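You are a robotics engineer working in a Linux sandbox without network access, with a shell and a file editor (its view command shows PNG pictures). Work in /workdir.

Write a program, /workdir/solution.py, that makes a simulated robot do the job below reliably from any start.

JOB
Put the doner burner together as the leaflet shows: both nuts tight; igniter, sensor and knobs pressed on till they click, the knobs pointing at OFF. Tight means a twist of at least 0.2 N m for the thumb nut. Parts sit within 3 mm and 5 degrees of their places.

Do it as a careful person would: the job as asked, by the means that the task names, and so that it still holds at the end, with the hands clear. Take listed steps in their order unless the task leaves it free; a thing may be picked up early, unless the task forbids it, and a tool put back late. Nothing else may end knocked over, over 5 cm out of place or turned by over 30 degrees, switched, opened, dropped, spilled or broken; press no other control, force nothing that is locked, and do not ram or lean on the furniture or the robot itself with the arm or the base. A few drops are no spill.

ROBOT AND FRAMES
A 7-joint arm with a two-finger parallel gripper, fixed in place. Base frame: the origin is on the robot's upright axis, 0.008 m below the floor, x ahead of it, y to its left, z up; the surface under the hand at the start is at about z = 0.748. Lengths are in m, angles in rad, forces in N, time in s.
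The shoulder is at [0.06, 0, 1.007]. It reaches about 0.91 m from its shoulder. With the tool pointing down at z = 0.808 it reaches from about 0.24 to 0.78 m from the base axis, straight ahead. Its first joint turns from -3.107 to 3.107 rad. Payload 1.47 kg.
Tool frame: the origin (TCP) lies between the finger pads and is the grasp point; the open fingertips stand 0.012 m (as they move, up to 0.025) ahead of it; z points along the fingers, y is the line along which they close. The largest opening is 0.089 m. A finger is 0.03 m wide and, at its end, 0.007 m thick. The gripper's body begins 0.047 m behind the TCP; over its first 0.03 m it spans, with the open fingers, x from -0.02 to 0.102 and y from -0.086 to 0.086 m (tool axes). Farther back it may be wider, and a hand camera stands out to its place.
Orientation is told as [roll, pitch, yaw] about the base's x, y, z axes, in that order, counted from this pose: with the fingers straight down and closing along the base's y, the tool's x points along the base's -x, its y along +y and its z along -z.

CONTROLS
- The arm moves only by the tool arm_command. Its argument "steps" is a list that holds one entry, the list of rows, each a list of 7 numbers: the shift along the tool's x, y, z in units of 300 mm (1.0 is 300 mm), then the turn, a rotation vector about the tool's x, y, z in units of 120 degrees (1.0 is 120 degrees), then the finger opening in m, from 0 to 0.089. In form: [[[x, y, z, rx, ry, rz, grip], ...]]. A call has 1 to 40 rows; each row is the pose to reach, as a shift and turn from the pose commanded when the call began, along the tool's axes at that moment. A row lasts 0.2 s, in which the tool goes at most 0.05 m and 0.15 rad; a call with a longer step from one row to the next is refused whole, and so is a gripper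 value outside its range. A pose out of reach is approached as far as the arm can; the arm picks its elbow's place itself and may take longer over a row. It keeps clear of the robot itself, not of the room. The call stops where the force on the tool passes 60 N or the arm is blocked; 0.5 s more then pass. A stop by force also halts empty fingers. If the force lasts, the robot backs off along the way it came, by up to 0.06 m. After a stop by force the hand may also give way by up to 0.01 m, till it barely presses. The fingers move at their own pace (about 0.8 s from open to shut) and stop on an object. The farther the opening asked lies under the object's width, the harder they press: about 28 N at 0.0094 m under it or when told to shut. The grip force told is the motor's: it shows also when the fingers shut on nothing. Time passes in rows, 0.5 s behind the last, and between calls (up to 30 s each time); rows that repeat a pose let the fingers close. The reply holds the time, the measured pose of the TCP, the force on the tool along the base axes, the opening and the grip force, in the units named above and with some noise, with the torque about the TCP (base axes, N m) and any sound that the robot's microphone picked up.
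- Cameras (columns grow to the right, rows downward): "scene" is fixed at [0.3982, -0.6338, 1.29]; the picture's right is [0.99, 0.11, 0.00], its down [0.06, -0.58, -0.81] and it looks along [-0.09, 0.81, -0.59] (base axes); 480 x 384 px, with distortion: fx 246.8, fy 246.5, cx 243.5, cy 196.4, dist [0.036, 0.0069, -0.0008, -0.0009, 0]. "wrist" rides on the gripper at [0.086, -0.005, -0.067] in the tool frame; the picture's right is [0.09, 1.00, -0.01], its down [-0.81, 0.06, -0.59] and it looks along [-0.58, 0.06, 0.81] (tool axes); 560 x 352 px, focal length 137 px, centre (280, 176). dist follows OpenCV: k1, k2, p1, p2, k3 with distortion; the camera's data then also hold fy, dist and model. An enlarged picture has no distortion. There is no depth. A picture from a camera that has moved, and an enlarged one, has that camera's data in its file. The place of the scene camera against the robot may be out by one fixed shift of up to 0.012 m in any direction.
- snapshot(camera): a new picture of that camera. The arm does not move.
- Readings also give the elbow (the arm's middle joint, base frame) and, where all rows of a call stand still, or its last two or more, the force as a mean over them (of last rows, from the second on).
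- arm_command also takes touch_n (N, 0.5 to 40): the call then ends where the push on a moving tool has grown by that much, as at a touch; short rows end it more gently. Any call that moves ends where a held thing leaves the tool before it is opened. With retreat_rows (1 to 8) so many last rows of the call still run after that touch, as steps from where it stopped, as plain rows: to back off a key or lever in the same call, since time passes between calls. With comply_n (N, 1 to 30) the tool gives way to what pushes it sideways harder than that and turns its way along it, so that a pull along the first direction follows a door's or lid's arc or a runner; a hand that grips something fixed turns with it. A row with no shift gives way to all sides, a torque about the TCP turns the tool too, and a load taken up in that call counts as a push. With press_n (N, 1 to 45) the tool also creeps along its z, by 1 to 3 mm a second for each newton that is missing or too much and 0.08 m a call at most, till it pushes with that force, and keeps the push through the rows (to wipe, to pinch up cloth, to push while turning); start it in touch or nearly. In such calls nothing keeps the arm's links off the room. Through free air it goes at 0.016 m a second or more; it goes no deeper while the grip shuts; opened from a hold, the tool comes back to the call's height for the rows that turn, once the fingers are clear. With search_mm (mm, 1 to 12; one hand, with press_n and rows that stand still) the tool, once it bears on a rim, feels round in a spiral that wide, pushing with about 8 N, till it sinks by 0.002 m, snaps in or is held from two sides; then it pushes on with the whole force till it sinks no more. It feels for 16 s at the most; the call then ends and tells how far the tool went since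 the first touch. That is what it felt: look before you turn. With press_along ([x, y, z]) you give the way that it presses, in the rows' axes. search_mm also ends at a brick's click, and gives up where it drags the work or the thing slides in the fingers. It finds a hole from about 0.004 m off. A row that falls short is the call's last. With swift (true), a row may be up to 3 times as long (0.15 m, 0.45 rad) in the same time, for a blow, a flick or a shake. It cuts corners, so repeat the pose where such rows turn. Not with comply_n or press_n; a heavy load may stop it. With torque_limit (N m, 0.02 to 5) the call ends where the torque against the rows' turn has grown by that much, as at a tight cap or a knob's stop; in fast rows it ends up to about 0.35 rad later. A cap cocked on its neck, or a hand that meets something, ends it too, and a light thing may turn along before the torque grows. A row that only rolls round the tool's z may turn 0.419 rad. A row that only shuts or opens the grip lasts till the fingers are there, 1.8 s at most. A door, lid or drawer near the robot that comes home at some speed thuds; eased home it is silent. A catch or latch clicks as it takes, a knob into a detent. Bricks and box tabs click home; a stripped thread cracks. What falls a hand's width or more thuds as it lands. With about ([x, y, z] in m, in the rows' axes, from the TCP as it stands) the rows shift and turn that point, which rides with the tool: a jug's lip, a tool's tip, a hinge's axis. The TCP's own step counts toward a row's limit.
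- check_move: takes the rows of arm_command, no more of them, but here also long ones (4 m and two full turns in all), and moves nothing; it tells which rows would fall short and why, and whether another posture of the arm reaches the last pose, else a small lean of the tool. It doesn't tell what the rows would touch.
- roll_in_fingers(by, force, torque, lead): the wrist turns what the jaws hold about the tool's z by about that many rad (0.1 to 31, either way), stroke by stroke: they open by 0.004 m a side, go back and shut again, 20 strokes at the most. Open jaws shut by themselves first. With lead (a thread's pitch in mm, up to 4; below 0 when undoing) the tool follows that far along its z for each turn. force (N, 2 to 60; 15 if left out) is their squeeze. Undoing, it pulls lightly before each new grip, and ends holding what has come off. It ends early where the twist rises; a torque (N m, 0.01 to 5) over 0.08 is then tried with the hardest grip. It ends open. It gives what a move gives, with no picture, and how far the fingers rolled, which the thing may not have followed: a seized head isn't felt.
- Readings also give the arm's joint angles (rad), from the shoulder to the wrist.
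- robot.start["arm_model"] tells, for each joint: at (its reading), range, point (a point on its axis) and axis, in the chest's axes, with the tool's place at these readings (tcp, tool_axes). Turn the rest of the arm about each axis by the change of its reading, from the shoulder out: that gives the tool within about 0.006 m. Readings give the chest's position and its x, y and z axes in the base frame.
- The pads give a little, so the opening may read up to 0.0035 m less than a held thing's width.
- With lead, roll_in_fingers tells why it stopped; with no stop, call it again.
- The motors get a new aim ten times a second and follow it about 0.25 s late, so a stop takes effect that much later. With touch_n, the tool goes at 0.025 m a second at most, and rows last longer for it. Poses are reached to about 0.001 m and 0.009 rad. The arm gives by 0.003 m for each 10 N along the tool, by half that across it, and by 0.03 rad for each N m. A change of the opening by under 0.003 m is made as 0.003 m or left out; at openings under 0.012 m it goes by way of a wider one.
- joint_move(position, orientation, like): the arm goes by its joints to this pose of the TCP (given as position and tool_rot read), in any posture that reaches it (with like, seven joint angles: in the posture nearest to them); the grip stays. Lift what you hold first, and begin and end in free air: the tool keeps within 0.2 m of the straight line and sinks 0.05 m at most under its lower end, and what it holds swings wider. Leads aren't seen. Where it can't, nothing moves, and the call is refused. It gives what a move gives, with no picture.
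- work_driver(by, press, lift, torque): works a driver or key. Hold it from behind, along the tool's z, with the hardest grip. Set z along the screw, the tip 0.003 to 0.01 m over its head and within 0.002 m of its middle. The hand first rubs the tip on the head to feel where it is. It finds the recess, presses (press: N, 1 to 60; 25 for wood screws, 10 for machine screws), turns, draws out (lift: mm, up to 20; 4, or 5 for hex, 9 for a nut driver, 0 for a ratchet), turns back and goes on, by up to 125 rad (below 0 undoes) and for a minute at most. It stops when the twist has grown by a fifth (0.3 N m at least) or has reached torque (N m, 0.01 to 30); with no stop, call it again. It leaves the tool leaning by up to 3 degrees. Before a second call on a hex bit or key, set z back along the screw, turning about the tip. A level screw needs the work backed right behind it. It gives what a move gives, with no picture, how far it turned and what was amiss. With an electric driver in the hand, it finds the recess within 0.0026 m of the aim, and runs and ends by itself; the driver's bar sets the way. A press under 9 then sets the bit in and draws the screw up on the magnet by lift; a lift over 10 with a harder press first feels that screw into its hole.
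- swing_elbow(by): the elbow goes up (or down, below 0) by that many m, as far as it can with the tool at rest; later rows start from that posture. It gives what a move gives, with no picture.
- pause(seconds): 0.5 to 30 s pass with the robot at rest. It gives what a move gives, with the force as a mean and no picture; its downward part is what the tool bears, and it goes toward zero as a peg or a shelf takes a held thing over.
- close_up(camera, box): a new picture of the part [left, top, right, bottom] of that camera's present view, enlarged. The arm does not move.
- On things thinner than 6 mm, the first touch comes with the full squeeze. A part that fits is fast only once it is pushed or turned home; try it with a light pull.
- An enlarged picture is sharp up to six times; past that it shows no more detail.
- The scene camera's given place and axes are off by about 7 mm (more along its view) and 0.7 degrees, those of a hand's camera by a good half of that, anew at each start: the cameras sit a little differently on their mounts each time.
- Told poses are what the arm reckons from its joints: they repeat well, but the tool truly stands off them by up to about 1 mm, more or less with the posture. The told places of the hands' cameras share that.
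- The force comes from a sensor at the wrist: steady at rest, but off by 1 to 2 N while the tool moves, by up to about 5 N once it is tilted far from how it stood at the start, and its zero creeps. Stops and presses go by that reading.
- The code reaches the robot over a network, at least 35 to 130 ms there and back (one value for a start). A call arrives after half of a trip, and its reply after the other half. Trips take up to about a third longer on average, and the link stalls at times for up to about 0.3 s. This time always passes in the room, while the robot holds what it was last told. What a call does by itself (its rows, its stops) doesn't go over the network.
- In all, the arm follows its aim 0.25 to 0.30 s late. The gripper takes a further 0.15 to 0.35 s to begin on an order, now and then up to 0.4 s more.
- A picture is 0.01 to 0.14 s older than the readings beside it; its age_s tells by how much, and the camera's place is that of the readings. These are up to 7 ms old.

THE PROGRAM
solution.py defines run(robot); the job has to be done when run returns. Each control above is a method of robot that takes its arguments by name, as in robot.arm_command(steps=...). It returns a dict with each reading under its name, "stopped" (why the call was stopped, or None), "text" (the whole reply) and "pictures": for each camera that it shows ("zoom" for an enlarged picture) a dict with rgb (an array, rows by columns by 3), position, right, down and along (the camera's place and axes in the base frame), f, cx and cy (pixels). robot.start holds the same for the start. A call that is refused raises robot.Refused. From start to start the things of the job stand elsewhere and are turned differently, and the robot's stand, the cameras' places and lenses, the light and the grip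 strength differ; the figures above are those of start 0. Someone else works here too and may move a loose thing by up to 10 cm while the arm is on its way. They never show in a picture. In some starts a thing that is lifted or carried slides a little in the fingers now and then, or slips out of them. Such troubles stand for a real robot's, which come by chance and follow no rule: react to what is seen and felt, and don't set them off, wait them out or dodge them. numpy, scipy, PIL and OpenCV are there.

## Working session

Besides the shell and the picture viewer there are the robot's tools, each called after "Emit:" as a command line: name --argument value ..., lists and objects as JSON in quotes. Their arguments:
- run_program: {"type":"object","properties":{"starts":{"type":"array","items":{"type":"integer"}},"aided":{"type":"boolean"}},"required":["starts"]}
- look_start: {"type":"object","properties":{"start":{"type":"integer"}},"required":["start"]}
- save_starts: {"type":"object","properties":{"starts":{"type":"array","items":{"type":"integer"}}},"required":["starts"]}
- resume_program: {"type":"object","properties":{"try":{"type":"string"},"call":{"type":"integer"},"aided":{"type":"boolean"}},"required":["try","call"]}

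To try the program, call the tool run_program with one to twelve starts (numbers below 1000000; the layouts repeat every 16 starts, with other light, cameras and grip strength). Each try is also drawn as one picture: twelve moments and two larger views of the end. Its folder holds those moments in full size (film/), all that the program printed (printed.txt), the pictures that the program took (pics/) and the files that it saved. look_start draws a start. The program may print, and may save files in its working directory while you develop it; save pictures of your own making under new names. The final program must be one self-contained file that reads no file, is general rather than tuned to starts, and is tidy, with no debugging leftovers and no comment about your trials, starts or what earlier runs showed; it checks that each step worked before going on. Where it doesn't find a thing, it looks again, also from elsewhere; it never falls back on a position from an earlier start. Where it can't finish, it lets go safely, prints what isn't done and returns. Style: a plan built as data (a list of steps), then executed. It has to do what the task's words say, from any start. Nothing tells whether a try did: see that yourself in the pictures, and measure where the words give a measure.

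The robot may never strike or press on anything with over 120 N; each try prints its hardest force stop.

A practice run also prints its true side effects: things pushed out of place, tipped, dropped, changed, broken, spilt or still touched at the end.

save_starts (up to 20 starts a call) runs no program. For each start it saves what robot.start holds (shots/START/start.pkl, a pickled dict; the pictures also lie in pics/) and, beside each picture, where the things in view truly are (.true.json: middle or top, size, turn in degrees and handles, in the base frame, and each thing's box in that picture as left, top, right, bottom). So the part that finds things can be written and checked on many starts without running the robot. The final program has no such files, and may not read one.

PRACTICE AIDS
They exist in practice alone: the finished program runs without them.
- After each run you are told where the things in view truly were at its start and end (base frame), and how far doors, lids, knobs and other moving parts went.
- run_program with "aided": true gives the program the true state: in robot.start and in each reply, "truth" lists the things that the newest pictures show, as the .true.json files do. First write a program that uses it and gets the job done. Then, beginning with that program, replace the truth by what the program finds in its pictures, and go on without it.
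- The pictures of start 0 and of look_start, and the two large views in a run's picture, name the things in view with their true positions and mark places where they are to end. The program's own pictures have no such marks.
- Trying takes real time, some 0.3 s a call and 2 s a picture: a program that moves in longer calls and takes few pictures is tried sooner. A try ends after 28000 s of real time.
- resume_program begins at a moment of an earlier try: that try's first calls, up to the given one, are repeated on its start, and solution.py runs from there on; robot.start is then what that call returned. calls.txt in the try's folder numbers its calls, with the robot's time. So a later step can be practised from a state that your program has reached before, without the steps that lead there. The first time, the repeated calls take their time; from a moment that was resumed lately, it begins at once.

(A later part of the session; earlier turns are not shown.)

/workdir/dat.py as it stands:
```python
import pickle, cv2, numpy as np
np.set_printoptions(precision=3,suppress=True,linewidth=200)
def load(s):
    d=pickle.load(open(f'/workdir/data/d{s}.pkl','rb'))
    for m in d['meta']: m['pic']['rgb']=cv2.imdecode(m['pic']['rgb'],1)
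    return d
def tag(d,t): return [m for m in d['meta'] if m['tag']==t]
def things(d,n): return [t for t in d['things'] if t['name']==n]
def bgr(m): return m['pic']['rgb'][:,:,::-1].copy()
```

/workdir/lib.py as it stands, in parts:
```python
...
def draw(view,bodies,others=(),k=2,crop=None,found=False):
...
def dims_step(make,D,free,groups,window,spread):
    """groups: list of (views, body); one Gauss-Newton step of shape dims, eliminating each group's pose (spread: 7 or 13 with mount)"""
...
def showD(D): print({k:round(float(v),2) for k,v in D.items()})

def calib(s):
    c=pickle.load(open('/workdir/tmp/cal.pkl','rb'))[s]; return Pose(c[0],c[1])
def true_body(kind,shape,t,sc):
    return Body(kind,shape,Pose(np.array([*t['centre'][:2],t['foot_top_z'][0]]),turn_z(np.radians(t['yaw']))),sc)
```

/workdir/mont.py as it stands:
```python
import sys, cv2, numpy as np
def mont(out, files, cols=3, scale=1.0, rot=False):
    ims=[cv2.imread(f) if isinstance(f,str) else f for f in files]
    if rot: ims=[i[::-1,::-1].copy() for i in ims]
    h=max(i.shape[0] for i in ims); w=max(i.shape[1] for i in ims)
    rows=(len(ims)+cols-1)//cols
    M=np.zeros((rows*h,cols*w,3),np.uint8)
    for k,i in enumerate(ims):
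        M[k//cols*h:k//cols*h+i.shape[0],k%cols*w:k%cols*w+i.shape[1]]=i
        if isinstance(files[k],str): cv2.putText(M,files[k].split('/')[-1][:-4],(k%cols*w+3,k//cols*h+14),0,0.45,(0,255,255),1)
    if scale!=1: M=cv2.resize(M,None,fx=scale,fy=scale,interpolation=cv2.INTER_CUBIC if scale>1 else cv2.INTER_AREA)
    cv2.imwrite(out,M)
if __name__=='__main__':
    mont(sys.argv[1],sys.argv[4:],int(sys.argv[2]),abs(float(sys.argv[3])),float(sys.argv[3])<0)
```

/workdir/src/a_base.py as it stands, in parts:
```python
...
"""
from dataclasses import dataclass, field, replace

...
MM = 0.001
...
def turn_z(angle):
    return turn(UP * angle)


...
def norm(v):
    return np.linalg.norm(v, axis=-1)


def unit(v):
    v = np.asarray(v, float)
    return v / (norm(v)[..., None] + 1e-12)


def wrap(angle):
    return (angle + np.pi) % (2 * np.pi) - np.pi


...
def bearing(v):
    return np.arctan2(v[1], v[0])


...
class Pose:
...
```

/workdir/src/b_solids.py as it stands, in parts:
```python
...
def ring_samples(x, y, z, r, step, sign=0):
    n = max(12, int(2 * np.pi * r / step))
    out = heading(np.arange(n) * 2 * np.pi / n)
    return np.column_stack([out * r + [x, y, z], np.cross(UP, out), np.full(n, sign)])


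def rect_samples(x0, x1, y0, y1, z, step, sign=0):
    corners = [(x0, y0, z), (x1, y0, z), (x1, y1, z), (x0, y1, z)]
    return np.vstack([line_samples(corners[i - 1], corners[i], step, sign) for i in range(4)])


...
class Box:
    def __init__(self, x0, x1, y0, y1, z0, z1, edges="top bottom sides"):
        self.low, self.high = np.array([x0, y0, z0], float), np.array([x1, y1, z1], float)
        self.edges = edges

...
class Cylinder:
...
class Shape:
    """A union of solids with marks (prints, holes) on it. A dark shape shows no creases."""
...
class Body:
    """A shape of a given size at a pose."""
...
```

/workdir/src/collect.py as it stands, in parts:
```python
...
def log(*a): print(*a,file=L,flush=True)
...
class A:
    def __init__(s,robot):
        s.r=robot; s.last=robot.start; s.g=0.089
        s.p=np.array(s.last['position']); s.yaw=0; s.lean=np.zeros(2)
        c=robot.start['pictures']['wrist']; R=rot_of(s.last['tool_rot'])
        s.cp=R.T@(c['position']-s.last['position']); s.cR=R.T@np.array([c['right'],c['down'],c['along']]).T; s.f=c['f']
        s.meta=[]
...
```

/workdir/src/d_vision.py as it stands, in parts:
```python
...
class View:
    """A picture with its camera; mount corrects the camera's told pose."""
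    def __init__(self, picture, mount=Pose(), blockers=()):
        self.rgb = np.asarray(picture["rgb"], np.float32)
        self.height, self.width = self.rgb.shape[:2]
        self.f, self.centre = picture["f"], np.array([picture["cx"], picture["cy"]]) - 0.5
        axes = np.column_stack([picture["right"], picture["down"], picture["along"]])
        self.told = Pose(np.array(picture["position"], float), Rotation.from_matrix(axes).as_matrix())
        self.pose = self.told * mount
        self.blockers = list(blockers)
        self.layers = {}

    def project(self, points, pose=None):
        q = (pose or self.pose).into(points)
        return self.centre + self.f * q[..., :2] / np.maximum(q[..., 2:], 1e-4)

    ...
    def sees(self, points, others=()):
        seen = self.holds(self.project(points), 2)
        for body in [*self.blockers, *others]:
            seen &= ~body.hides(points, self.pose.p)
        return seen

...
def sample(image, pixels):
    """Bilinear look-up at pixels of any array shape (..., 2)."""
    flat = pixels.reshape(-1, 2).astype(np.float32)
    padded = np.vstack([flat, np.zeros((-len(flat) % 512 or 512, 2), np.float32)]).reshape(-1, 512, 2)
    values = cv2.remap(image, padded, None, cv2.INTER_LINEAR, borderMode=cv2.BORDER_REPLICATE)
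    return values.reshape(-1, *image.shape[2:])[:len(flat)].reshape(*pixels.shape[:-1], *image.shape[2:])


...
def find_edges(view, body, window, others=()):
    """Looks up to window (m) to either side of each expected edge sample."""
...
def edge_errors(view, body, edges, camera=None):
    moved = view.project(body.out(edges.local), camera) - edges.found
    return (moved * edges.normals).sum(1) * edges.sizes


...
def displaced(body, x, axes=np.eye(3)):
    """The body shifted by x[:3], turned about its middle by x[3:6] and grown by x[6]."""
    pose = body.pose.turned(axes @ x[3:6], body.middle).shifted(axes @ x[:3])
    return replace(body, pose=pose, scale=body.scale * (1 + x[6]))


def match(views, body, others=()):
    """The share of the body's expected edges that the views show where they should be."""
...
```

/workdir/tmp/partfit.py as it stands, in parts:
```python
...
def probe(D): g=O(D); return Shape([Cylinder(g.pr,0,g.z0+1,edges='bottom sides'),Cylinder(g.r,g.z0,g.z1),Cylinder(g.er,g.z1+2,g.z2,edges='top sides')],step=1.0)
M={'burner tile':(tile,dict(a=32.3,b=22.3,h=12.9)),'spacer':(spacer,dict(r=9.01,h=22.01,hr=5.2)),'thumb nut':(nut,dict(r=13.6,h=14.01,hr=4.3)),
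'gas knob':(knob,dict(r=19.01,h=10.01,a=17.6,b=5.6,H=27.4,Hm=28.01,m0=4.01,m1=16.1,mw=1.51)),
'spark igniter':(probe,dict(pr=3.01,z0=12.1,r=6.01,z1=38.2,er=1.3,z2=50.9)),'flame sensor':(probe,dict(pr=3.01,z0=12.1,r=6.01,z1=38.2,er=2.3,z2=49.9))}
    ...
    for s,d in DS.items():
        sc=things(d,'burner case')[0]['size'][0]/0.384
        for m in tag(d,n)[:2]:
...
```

View /workdir/tmp/m.png

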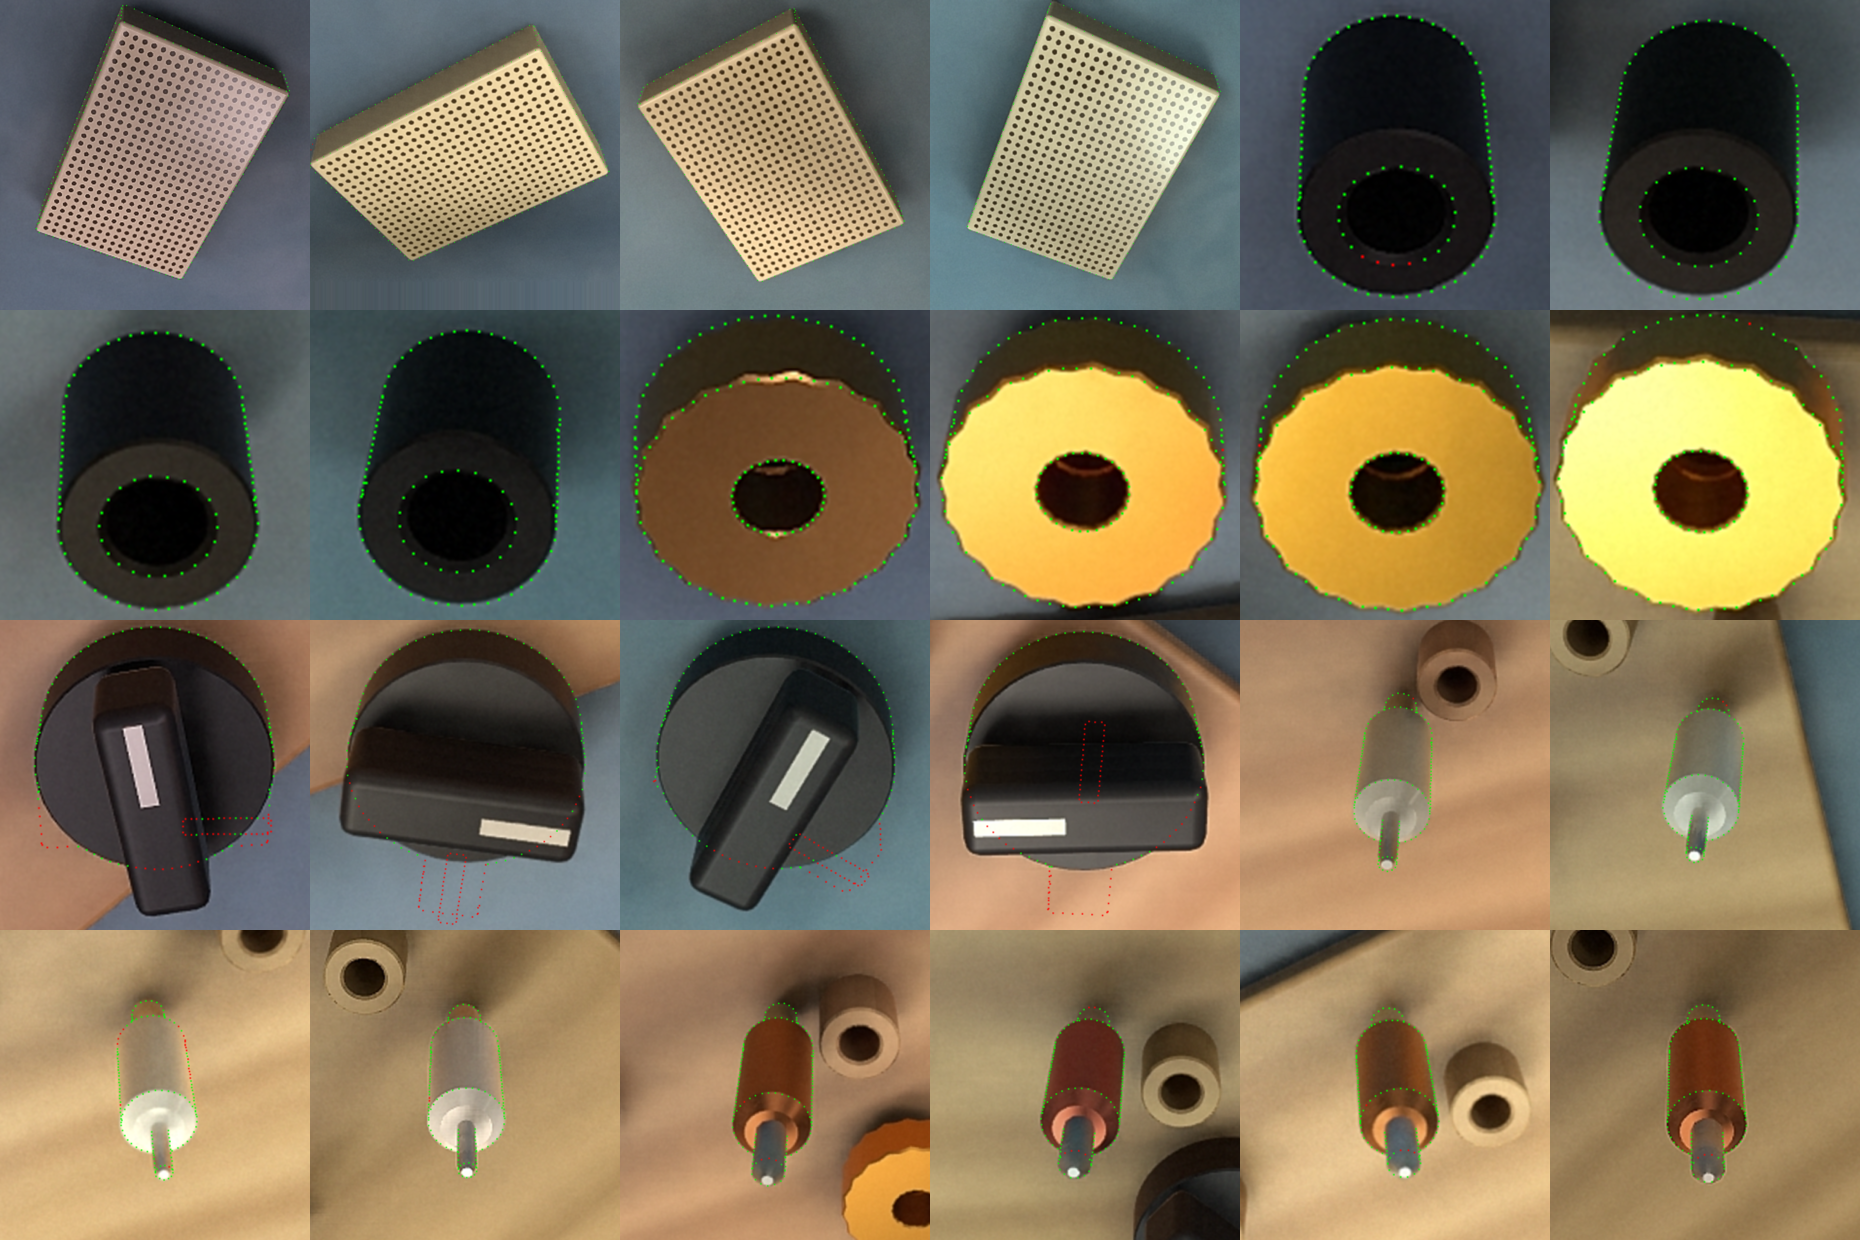

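```bash
cd /workdir && cat > tmp/partfit2.py <<'EOF'
import sys; sys.path.insert(0,'/workdir')
from lib import *
O=lambda D:type('o',(),D)
def nut(D): g=O(D); return Shape([Cylinder(g.r,g.z0,g.h)],[ring_samples(0,0,g.h,g.hr,0.8,-1)],1.3)
def knob(D): g=O(D); return Shape([Cylinder(g.r,0,g.h),Box(-g.b,g.b,-g.a,g.a,g.h-1,g.H)],[rect_samples(-g.mw,g.mw,g.m0,g.m1,g.Hm,0.8,1)],1.5,dark=True)
def guard(D):
    g=O(D); so=[];mk=[]
    for s in(-1,1):
        so+=[Box(*sorted((s*g.a0,s*g.a)),-g.b,g.b,0,g.h,'top bottom'),Box(-g.a0,g.a0,*sorted((s*g.b0,s*g.b)),g.r0,g.h,'top bottom')]
        mk+=[ring_samples(s*g.hx,0,g.h,g.hr,1.5)]
    return Shape(so,mk,3)
def board(D):
    g=O(D); return Shape([Box(-g.a,g.a,-g.b,g.b,0,g.h,'top')],step=4,grain=20)
M={'thumb nut':(nut,dict(r=13.75,z0=3.3,h=14.01,hr=4.5)),
'gas knob':(knob,dict(r=19.01,h=11.5,a=17.6,b=5.6,H=27.2,Hm=28.01,m0=4.01,m1=16.1,mw=1.51)),
'burner guard':(guard,dict(a=176.1,a0=150.1,b=28.1,b0=25.1,h=8.01,r0=0.01,hx=162.1,hr=5.1)),'parts board':(board,dict(a=115.1,b=75.1,h=7.5))}
DS={s:load(s) for s in [0,2,3,4,6,8,9,13,14]}
out=[]
for n,(mk,D) in M.items():
    G=[]
    for s,d in DS.items():
        sc=things(d,'burner case')[0]['size'][0]/0.384
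        for m in tag(d,n)[:2]:
            if m['of']['tilt']: continue
            G.append(([View(m['pic'],calib(s))],true_body(n,mk(D),m['of'],sc)))
    sp=np.array([.01,.01,0,0,0,0.2 if n !='thumb nut' else 0,0]); T=[b for _,b in G]
    for w in (2,2,1.5,1.5,1,1,0.7,0.7,0.5,0.5,0.5):
        G=[(v,fit(v,replace(b,shape=mk(D)),sp,(w*1.5,w))) for v,b in G]
        D=dims_step(mk,D,[k for k in D if not (k=='h' and n in('thumb nut','parts board'))],G,w,sp)
    print(n); showD(D)
    e=np.array([b.pose.p-t.pose.p for (v,b),t in zip(G,T)])*1000
    print(' err sd',e.std(0),'mean',e.mean(0),'match',np.array([match(v,b) for v,b in G]).round(2))
    if n=='burner guard': out+=[draw(v[0],[b],k=1.5) for v,b in G[:1]]
    if n=='parts board':
        X,Y=np.meshgrid(np.arange(-125,125,1/3),np.arange(85,-85,-1/3))
        for z in (15,22): out.append(np.median([sample(v[0].rgb,v[0].project(b.out(np.stack([X,Y,0*X+z],-1)))) for v,b in G],0).astype('u1')[:,:,::-1])
def tip(g,D): return np.sqrt(D['lk']**2-(g/2-D['c'])**2)-D['lk']+D['t0']
def fingers(w):
    def mk(D):
        g=O(D); t=tip(w,D); so=[]
        for s in(-1,1):
            so+=[Box(-g.px,g.px,*sorted((s*(w/2+g.p0),s*(w/2+g.p1+.1))),t-34,t-g.pz),Box(-g.fx,g.fx,*sorted((s*(w/2+g.p1),s*(w/2+g.f1))),t-34,t),Box(-g.fx,g.fx,*sorted((s*(w/2+g.p1),s*(w/2+g.f2))),t-34,t-g.z2)]
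        sh=Shape(so,step=1.0,dark=True,grain=20); sh.fixed=sh.fixed[sh.fixed[:,2]>t-28.3]
        return sh
    return mk
D=dict(lk=55,c=8.2,t0=25.1,px=14.3,p0=0.01,p1=1.6,pz=0.8,fx=15.6,f1=6.7,f2=10.3,z2=17.3)
from scipy.optimize import least_squares
FV=[]
for s,d in DS.items():
    for m in tag(d,'fingers'):
        r=m['read']; T=Pose(np.array(r['position']),Rotation.from_euler('xyz',r['tool_rot']).as_matrix()@np.diag([-1.,1,-1]))
        FV.append((s,View(m['pic'],calib(s)),T,r['grip_width']*1000))
free=[k for k in D if k!='lk']; X={s:np.zeros(7) for s in DS}
for w in (3,2,2,1.5,1,1,.7,.7,.5,.5,.5):
    Js=[];Es=[];Ws=[]
    for s,v,T,g in FV:
        base=fingers(g)(D); b0=Body('f',base,T); b=displaced(b0,X[s],T.R); e=find_edges(v,b,w*MM); r=edge_errors(v,b,e)
        idx=cKDTree(base.fixed).query(e.local)[1]; J=np.zeros((len(r),len(free)+3*16))
        for i,k in enumerate(free):
            B=fingers(g)({**D,k:D[k]+1e-4}).fixed
            if len(B)==len(base.fixed): J[:,i]=(edge_errors(v,b,replace(e,local=B[idx,:3]))-r)/1e-4
        for i in range(3): J[:,len(free)+3*s+i]=(edge_errors(v,displaced(b0,X[s]+np.eye(7)[i]*1e-6,T.R),e)-r)/1e-6
        Js.append(J);Es.append(r);Ws.append(e.weights/(1+(r/(0.3*w*MM))**2)/(w*MM)**2)
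    J=np.vstack(Js);r=np.concatenate(Es);W=np.concatenate(Ws)
    pr=np.r_[np.full(len(free),.01),np.full(48,1/.0005**2)]; x0=np.r_[np.zeros(len(free)),np.concatenate([X[s][:3] if s in X else np.zeros(3) for s in range(16)])]
    st=-np.linalg.solve((J.T*W)@J+np.diag(pr),J.T@(W*r)+pr*x0)
    for i,k in enumerate(free): D[k]+=st[i]
    for s in X: X[s][:3]+=st[len(free)+3*s:][:3]
showD(D)
for s in X: print(s,X[s][:3]*1000)
for s,v,T,g in FV[10:15:2]: out.append(draw(v,[displaced(Body('f',fingers(g)(D),T),X[s],T.R)],k=1.5))
mont('tmp/m.png',out,2)
EOF
time python3 tmp/partfit2.py
```

```text
thumb nut
{'r': 13.41, 'z0': 3.96, 'h': 14.01, 'hr': 4.39}
 err sd [0.573 0.722 0.   ] mean [ 0.431  0.1   -0.   ] match [0.84 0.86 0.84 0.82 0.82 0.88 0.86 0.84 0.85 0.84 0.84 0.82 0.8  0.84 0.87 0.85 0.86 0.81]
gas knob
{'r': 18.97, 'h': 11.34, 'a': 17.39, 'b': 5.39, 'H': 26.76, 'Hm': 28.03, 'm0': 2.92, 'm1': 16.2, 'mw': 1.42}
 err sd [0.449 0.625 0.   ] mean [-0.007  0.281 -0.   ] match [0.89 0.91 0.79 0.83 0.89 0.92 0.93 0.82 0.88 0.92 0.91 0.88 0.89 0.93 0.92 0.89 0.87]
burner guard
{'a': 176.79, 'a0': 148.48, 'b': 28.05, 'b0': 25.1, 'h': 7.49, 'r0': -0.18, 'hx': 162.71, 'hr': 4.8}
 err sd [0.817 0.946 0.   ] mean [-0.062  0.487 -0.   ] match [0.7  0.82 0.81 0.75 0.83 0.85]
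parts board
{'a': 114.48, 'b': 74.46, 'h': 7.5}
 err sd [0.42  0.661 0.   ] mean [ 0.289  0.067 -0.   ] match [0.81 0.54 0.93 0.81 0.76 0.88 0.93 0.93 0.83]Traceback (most recent call last):
  File "/workdir/tmp/partfit2.py", line 58, in <module>
    idx=cKDTree(base.fixed).query(e.local)[1]; J=np.zeros((len(r),len(free)+3*16))
        ~~~~~~~~~~~~~~~~~~~~~~~~~^^^^^^^^^
  File "scipy/spatial/_ckdtree.pyx", line 787, in scipy.spatial._ckdtree.cKDTree.query
  File "scipy/spatial/_ckdtree.pyx", line 1619, in scipy.spatial._ckdtree.num_points
ValueError: x must consist of vectors of length 7 but has shape (169, 3)

real	0m6.759s
user	0m6.428s
sys	0m0.427s
```

View /workdir/tmp/m.png

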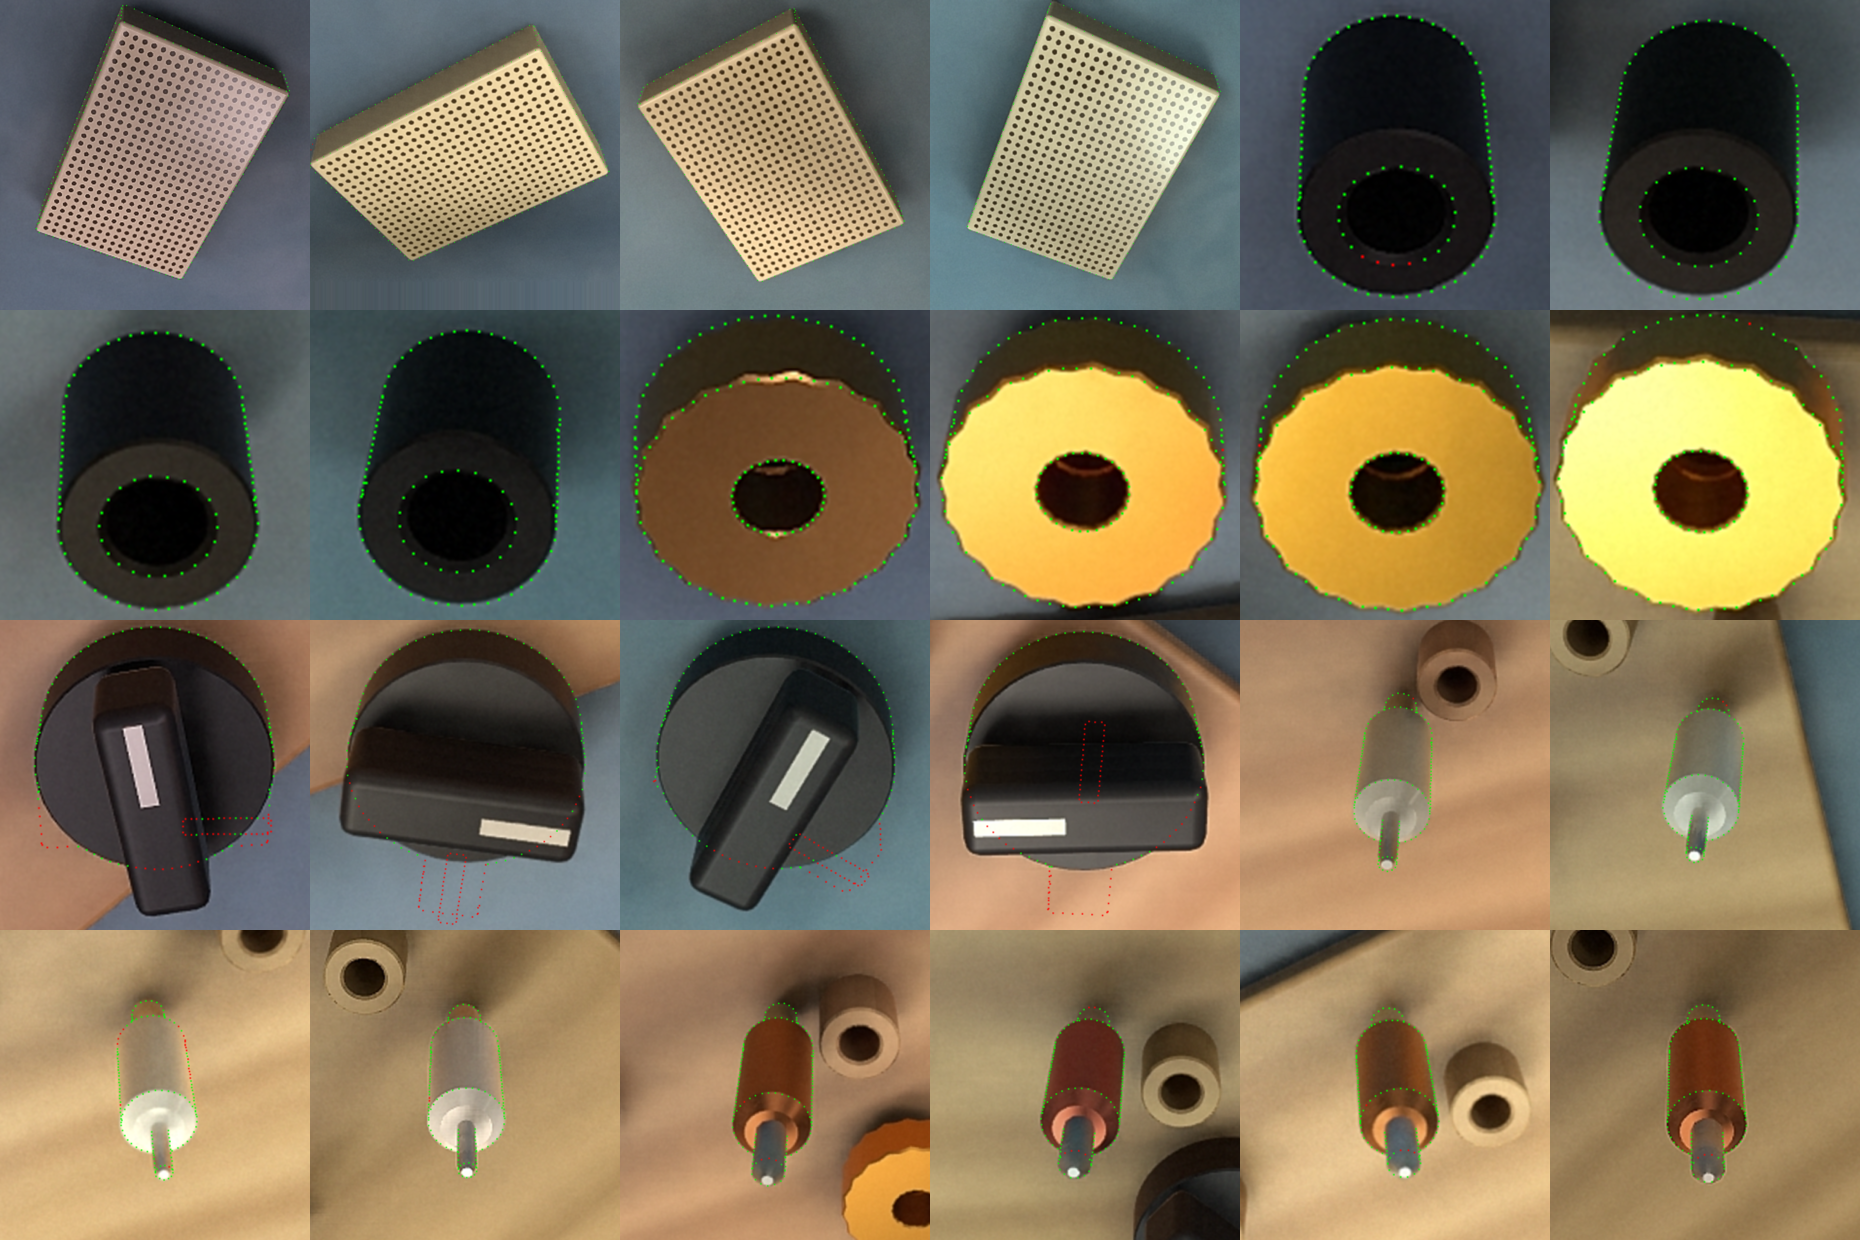

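```bash
cd /workdir
sed -i 's/cKDTree(base.fixed)/cKDTree(base.fixed[:,:3])/; s#mont(.tmp/m.png.,out,2)#mont("tmp/m.png",out[1:],2,0.8)#' tmp/partfit2.py && python3 tmp/partfit2.py | tail -10
```

```text
{'lk': 55.0, 'c': 9.18, 't0': 22.79, 'px': 13.88, 'p0': -0.02, 'p1': 1.01, 'pz': -1.01, 'fx': 16.44, 'f1': 6.91, 'f2': 11.1, 'z2': 16.77}
0 [-0.294 -0.26   0.094]
2 [-0.298  0.389  1.268]
3 [-0.209  0.415 -0.161]
4 [-0.164  0.09   0.012]
6 [-0.503  0.001 -0.951]
8 [-0.444  0.254 -0.033]
9 [-0.374 -0.292 -0.134]
13 [-0.621 -0.03   0.532]
14 [-0.528 -0.069 -0.627]
```

View /workdir/tmp/m.png

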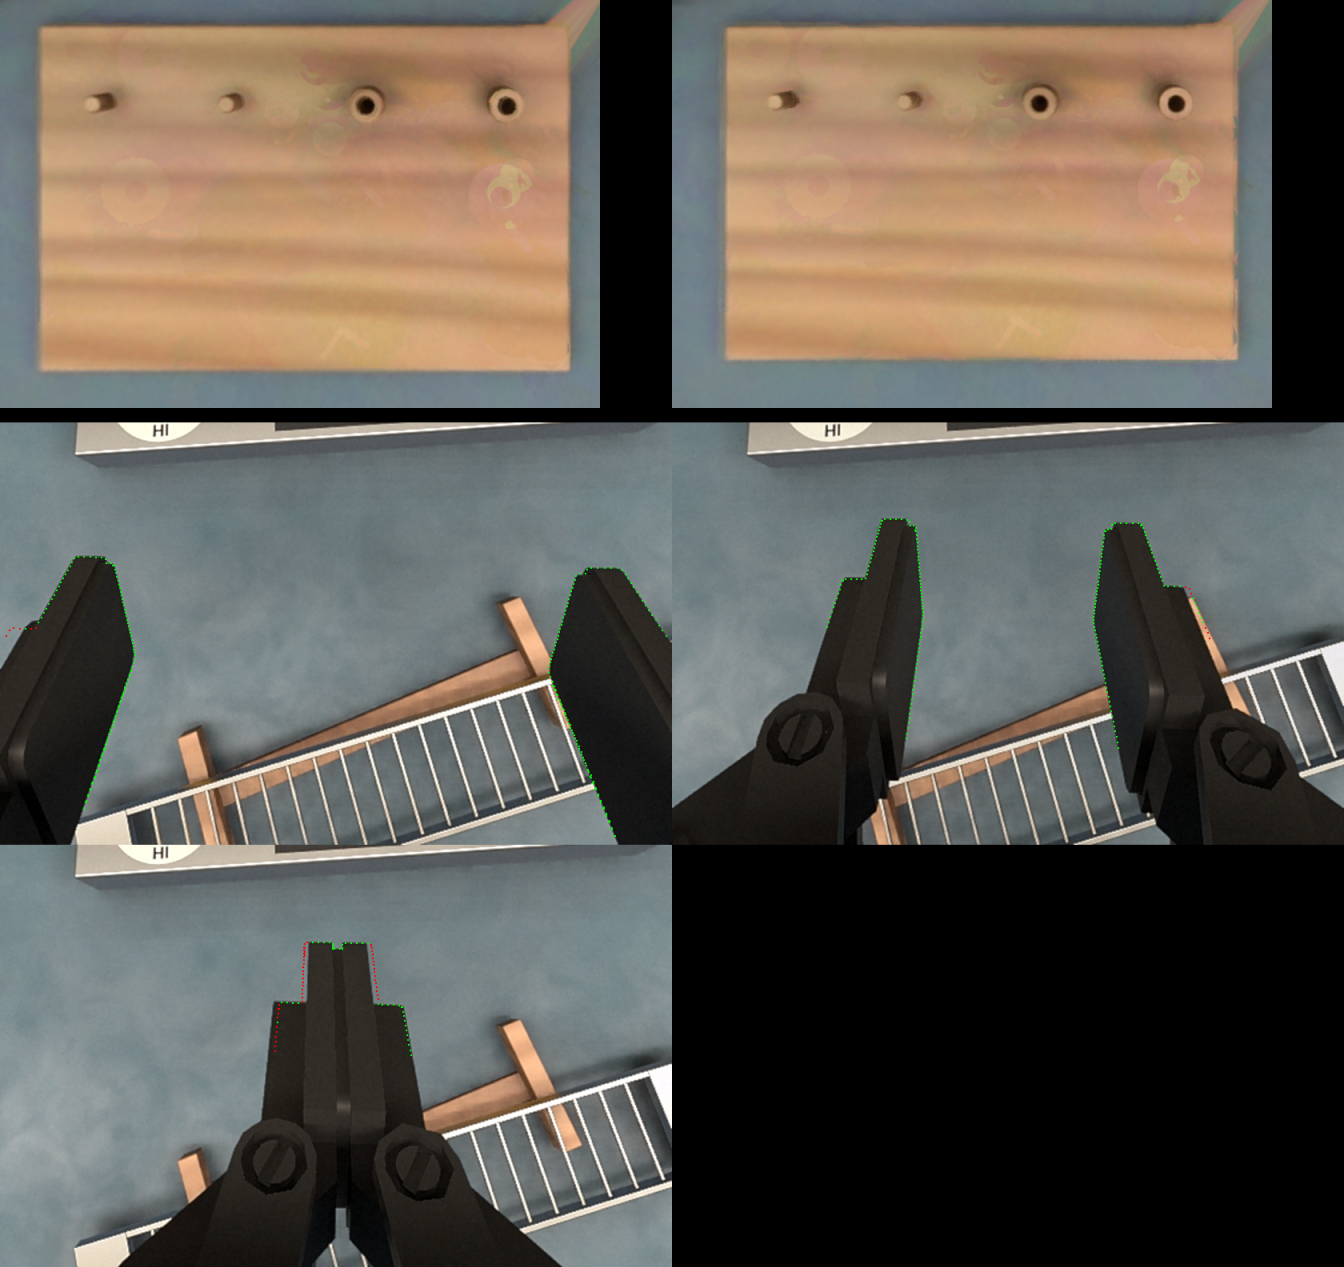

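```bash
cd /workdir
cat > tmp/reach.py <<'EOF'
import sys; sys.path.insert(0,'/workdir')
from lib import *
SH=np.array([0.06,0,1.007])
def stretch(p,z):
    d=p-0.247*z-SH; a=d@z; b=np.sqrt(d@d-a*a); return np.hypot(a,b-0.076)
for s in range(16):
    c=[t for t in json.load(open(f'shots/{s}/pics/000_scene.true.json'))['things'] if t['name']=='burner case'][0]
    sc=c['size'][0]/0.384; R=turn_z(np.radians(c['yaw']))
    P=Pose(np.array(c['centre'])*[1,1,0]+[0,0,c['foot_top_z'][0]+0.044*sc]-R[:,0]*0.012*sc,R)
    out=[]
    for n,q in [('stud',(-162,35,58)),('t',(-105,35,28)),('t',(-35,35,28)),('t',(35,35,28)),('t',(105,35,28)),('stud',(162,35,58)),('k',(-125,-36,45)),('k',(125,-36,45))]:
        p=P.out(np.array(q)*sc*MM); rad=unit((p-SH)*[1,1,0]); t=0
        while stretch(p,-UP*np.cos(t)+rad*np.sin(t))>0.644: t+=0.005
        out.append('%s r%.3f %2.0f (%3.0f)'%(n,norm((p-SH)[:2]),np.degrees(t),np.degrees(wrap(bearing(rad)-bearing(R[:,1])))) if t else ' '*12+'-')
    print(s,' | '.join(out))
EOF
python3 tmp/reach.py
```

```text
0             - |             - |             - |             - |             - |             - |             - |             -
1 stud r0.807 22 ( 38) | t r0.776 14 ( 35) | t r0.740  5 ( 31) |             - |             - |             - | k r0.734  4 ( 39) |             -
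2 stud r0.730  4 ( 30) |             - |             - |             - |             - |             - |             - |             -
3             - |             - |             - |             - |             - |             - |             - |             -
4 stud r0.722  2 ( 24) |             - |             - |             - |             - |             - |             - |             -
5             - |             - |             - |             - |             - |             - |             - |             -
6             - |             - |             - |             - |             - |             - |             - |             -
7 stud r0.717  1 ( 25) |             - |             - |             - |             - |             - |             - |             -
8 stud r0.744  7 ( 12) | t r0.734  4 (  8) | t r0.727  2 (  3) | t r0.727  2 ( -2) | t r0.733  4 ( -8) | stud r0.742  7 (-12) |             - |             -
9 stud r0.721  2 ( 19) |             - |             - |             - |             - |             - |             - |             -
10             - |             - |             - |             - |             - | stud r0.724  2 (-15) |             - |             -
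11             - |             - |             - |             - |             - |             - |             - |             -
12             - |             - |             - |             - |             - | stud r0.731  4 (-25) |             - |             -
13 stud r0.738  5 ( 31) |             - |             - |             - |             - |             - |             - |             -
14             - |             - |             - |             - |             - | stud r0.721  2 (-15) |             - |             -
15             - |             - |             - |             - |             - | stud r0.729  3 (-26) |             - |             -
```

```bash
cd /workdir
cat > src/c_shapes.py <<'EOF'


# ---------------------------------------------------------------- the things of the job
# The case's frame: origin in the middle of its top, x toward the gas inlet, y toward the tiles.

CASE_HEIGHT, STUD_TOP, SOCKET_TOP, STEM_TOP, RIM_TOP = 44.0, 46.0, 14.0, 16.0, 3.6
POCKETS = [(-105, 35), (-35, 35), (35, 35), (105, 35)]
STUDS = [(-162, 35), (162, 35)]
SOCKETS = [(-70, -10), (70, -10)]
DIALS = [(-125, -36), (125, -36)]
BOARD_TOP = 8.0


def case_shape():
    solids = [Box(-178.1, 178.1, -73.4, 74.6, -CASE_HEIGHT, 0, "top"),
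              Box(-141.5, 141.5, 8.4, 61.6, 0, RIM_TOP, ""), Box(178, 204, -44, -28, -30, -14, "")]
    marks = [rect_samples(-54.8, 54.8, -67.7, -28.4, 0, 2, -1)]
    marks += [rect_samples(-141.5, 141.5, 8.4, 61.6, z, 2.5, -1) for z in (0, RIM_TOP)]
    for stud, socket, dial in zip(STUDS, SOCKETS, DIALS):
        solids += [Cylinder(3.8, 0, STUD_TOP - 0.8, *stud), Cylinder(7.85, 0, SOCKET_TOP, *socket),
                   Cylinder(6.5, 0, 5, *dial, ""), Cylinder(2.8, 5, STEM_TOP - 0.3, *dial, "top sides")]
        marks += [ring_samples(*dial, 0, 33.5, 3), ring_samples(*socket, SOCKET_TOP, 3.3, 1.5, -1)]
    return Shape(solids, marks, step=2.0, grain=6.0)


def guard_shape():
    solids = [Box(148, 176, -28, 28, 0, 7.6, "top bottom"), Box(-176, -148, -28, 28, 0, 7.6, "top bottom"),
              Box(-149, 149, 25, 28, 0, 7.6, "top bottom"), Box(-149, 149, -28, -25, 0, 7.6, "top bottom")]
    return Shape(solids, [ring_samples(x, 0, 7.6, 4.8, 1.0) for x, _ in STUDS], step=3.0)


def probe_shape(tip_radius, tip_top):
    return Shape([Cylinder(3, 0, 13, edges="bottom sides"), Cylinder(6, 11.8, 36),
                  Cylinder(3.5, 36, 38.5, edges=""), Cylinder(tip_radius, 38.5, tip_top, edges="top sides")],
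                 step=1.0, grain=3.0)


def board_shape():
    posts = [Cylinder(3.2, BOARD_TOP, 16, x, 42, "") for x in (-86, -30)]
    posts += [Cylinder(7, BOARD_TOP, 22, x, 42, "top") for x in (28, 85)]
    return Shape([Box(-114.5, 114.5, -74.5, 74.5, 0, BOARD_TOP - 0.4, "top")] + posts,
                 [ring_samples(x, 42, 22, 3.6, 1.0, -1) for x in (28, 85)], step=4.0, grain=5.0)


SHAPES = {
    "case": case_shape(),
    "board": board_shape(),
    "guard": guard_shape(),
    "tile": Shape([Box(-32.4, 32.4, -22.4, 22.4, 0.4, 12.5)], step=2.0),
    "igniter": probe_shape(1.33, 49.5),
    "sensor": probe_shape(2.3, 48.5),
    "spacer": Shape([Cylinder(8.9, 0.2, 21.8)], [ring_samples(0, 0, 21.8, 5.3, 1.5, -1),
                                                 ring_samples(0, 0, 0.2, 5.3, 1.5, 1)], 1.2, 3.0, dark=True),
    "nut": Shape([Cylinder(13.45, 4, 14), Cylinder(8, 0, 4, edges="bottom sides")],
                 [ring_samples(0, 0, 14, 4.4, 0.8, -1), ring_samples(0, 0, 0, 4.4, 0.8, 1)], 1.3, 3.0),
    "knob": Shape([Cylinder(19, 0, 11.4), Box(-5.4, 5.4, -17.4, 17.4, 10.4, 26.8)],
                  [rect_samples(-1.42, 1.42, 2.9, 16.2, 28, 0.6, 1)], dark=True),
}


# ---------------------------------------------------------------- the hand

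def tip_depth(opening):
    """How far the fingertips stand ahead of the TCP; they swing on links."""
    return np.sqrt(0.055 ** 2 - (opening / 2 - 0.0092) ** 2) - 0.0304


def mirrored(x0, x1, y0, y1, z0, z1):
    return [Box(x0, x1, y0, y1, z0, z1), Box(x0, x1, -y1, -y0, z0, z1)]


def finger_outline(opening):
    """The ends of the fingers as the hand camera sees them."""
    y, z = opening / MM / 2, tip_depth(opening) / MM - 1.8
    shape = Shape(mirrored(-14.3, 13.5, y, y + 1.1, z - 34, z + 1) + mirrored(-16.8, 16.1, y + 1, y + 6.9, z - 34, z),
                  step=0.7, grain=20, dark=True)
    shape.fixed = shape.fixed[shape.fixed[:, 2] > z - 14]
    return shape


@lru_cache(maxsize=256)
def hand_shape(opening_mm):
    """The room that the fingers, the gripper, its camera and the wrist take."""
    y, z = opening_mm / 2, tip_depth(opening_mm * MM) / MM
    return Shape(mirrored(-16, 16, y, y + 7, z - 18, z) + mirrored(-16.5, 16.5, y, y + 12, z - 36, z - 18)
                 + mirrored(-19, 19, y, y + 24, z - 52, z - 36) + mirrored(-19, 19, min(y, 12), y + 42, -47, z - 52)
                 + [Box(-30, 30, -86, 86, -77, -47), Box(60, 104, -32, 32, -115, -47),
                    Box(-45, 60, -62, 62, -300, -77)], grain=12)
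EOF
sed -i 's/^from dataclasses import dataclass, field, replace/&\nfrom functools import lru_cache/' src/a_base.py
cat > tmp/mosaic.py <<'EOF'
import sys; sys.path.insert(0,'/workdir')
from lib import *
N={'burner tile':'tile','spacer':'spacer','thumb nut':'nut','gas knob':'knob','spark igniter':'igniter','flame sensor':'sensor','parts board':'board'}
out=[];ST={}
def feat(c): c=np.log(c+6); return np.stack([c.mean(-1),c[...,0]-c[...,2],c[...,1]-(c[...,0]+c[...,2])/2],-1)
for s in [0,1,2,3,4,6,8,9,13,14]:
    d=load(s); c=things(d,'burner case')[0]; sc=c['size'][0]/0.384; z=c['foot_top_z'][0]
    V=[]
    for m in tag(d,'survey2'):
        r=m['read']; T=Pose(np.array(r['position']),Rotation.from_euler('xyz',r['tool_rot']).as_matrix()@np.diag([-1.,1,-1]))
        V.append(View(m['pic'],calib(s),[Body('h',Shape(hand_shape(89).solids[:9],grain=50),T)]))
    Y,X=np.meshgrid(np.arange(0.85,-0.85,-0.002),np.arange(1.0,0.15,-0.002)); P=np.stack([X,Y,0*X+z+0.01],-1)
    im=np.zeros(P.shape,'f4'); best=np.full(X.shape,9.)
    for v in V:
        dist=np.where(v.sees(P),norm(P-v.pose.p),9); k=dist<best-1e-3
        im[k]=sample(v.rgb,v.project(P[k])); best[k]=dist[k]
    if s in(0,3,8,13): out.append(im[:,:,::-1].astype('u1'))
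    tb=feat(np.median(im[(X>0.3)&(X<0.75)&(abs(Y)<0.45)&(best<9)],0)); ST.setdefault('table',[]).append(tb)
    for t in d['things']:
        if t['name'] in N:
            b=true_body('x',SHAPES[N[t['name']]],t,sc)
            for v in V:
                if v.sees(b.cloud).all() and norm((v.pose.p-b.middle)[:2])<0.35:
                    pts=b.out(b.shape.middle+(b.shape.cloud-b.shape.middle)*0.6)
                    ST.setdefault(N[t['name']],[]).append(np.r_[feat(np.median(sample(v.rgb,v.project(pts)),0)),feat(np.median(sample(v.rgb,v.project(pts)),0))-tb])
for k,v in ST.items(): print(k,len(v),'min',np.min(v,0).round(2),'med',np.median(v,0).round(2),'max',np.max(v,0).round(2))
mont('tmp/m.png',out,2)
EOF
python3 tmp/mosaic.py
```

```text
table 10 min [ 4.84 -0.28 -0.01] med [ 4.92 -0.15  0.05] max [ 5.07 -0.04  0.1 ]
tile 67 min [ 5.03  0.   -0.05  0.13  0.1  -0.06] med [ 5.35  0.24  0.04  0.4   0.43 -0.01] max [5.56 0.43 0.09 0.71 0.55 0.05]
spacer 57 min [ 2.82 -0.32 -0.08 -2.1  -0.15 -0.07] med [ 3.6   0.04  0.02 -1.3   0.16 -0.03] max [ 4.07  1.1   0.25 -0.92  1.19  0.21]
nut 45 min [ 4.24  0.02  0.03 -0.69  0.23 -0.01] med [ 4.93  0.94  0.23 -0.04  1.12  0.18] max [5.51 1.4  0.45 0.63 1.59 0.41]
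knob 65 min [ 3.83 -0.04 -0.07 -1.09  0.15 -0.08] med [ 4.46  0.08  0.01 -0.45  0.23 -0.05] max [ 4.83  0.2   0.05 -0.1   0.35  0.01]
igniter 39 min [ 4.89  0.03 -0.08 -0.05  0.19 -0.06] med [ 5.24  0.16  0.02  0.35  0.33 -0.03] max [5.48 0.25 0.06 0.49 0.46 0.01]
sensor 36 min [ 3.86  0.67 -0.18 -1.03  0.76 -0.26] med [ 4.34  1.07 -0.07 -0.57  1.23 -0.1 ] max [ 4.86  1.54  0.11 -0.21  1.75  0.06]
board 20 min [ 4.9   0.46 -0.07 -0.03  0.57 -0.09] med [ 5.04  0.52  0.03  0.12  0.68 -0.02] max [5.2  0.65 0.11 0.3  0.77 0.06]
```

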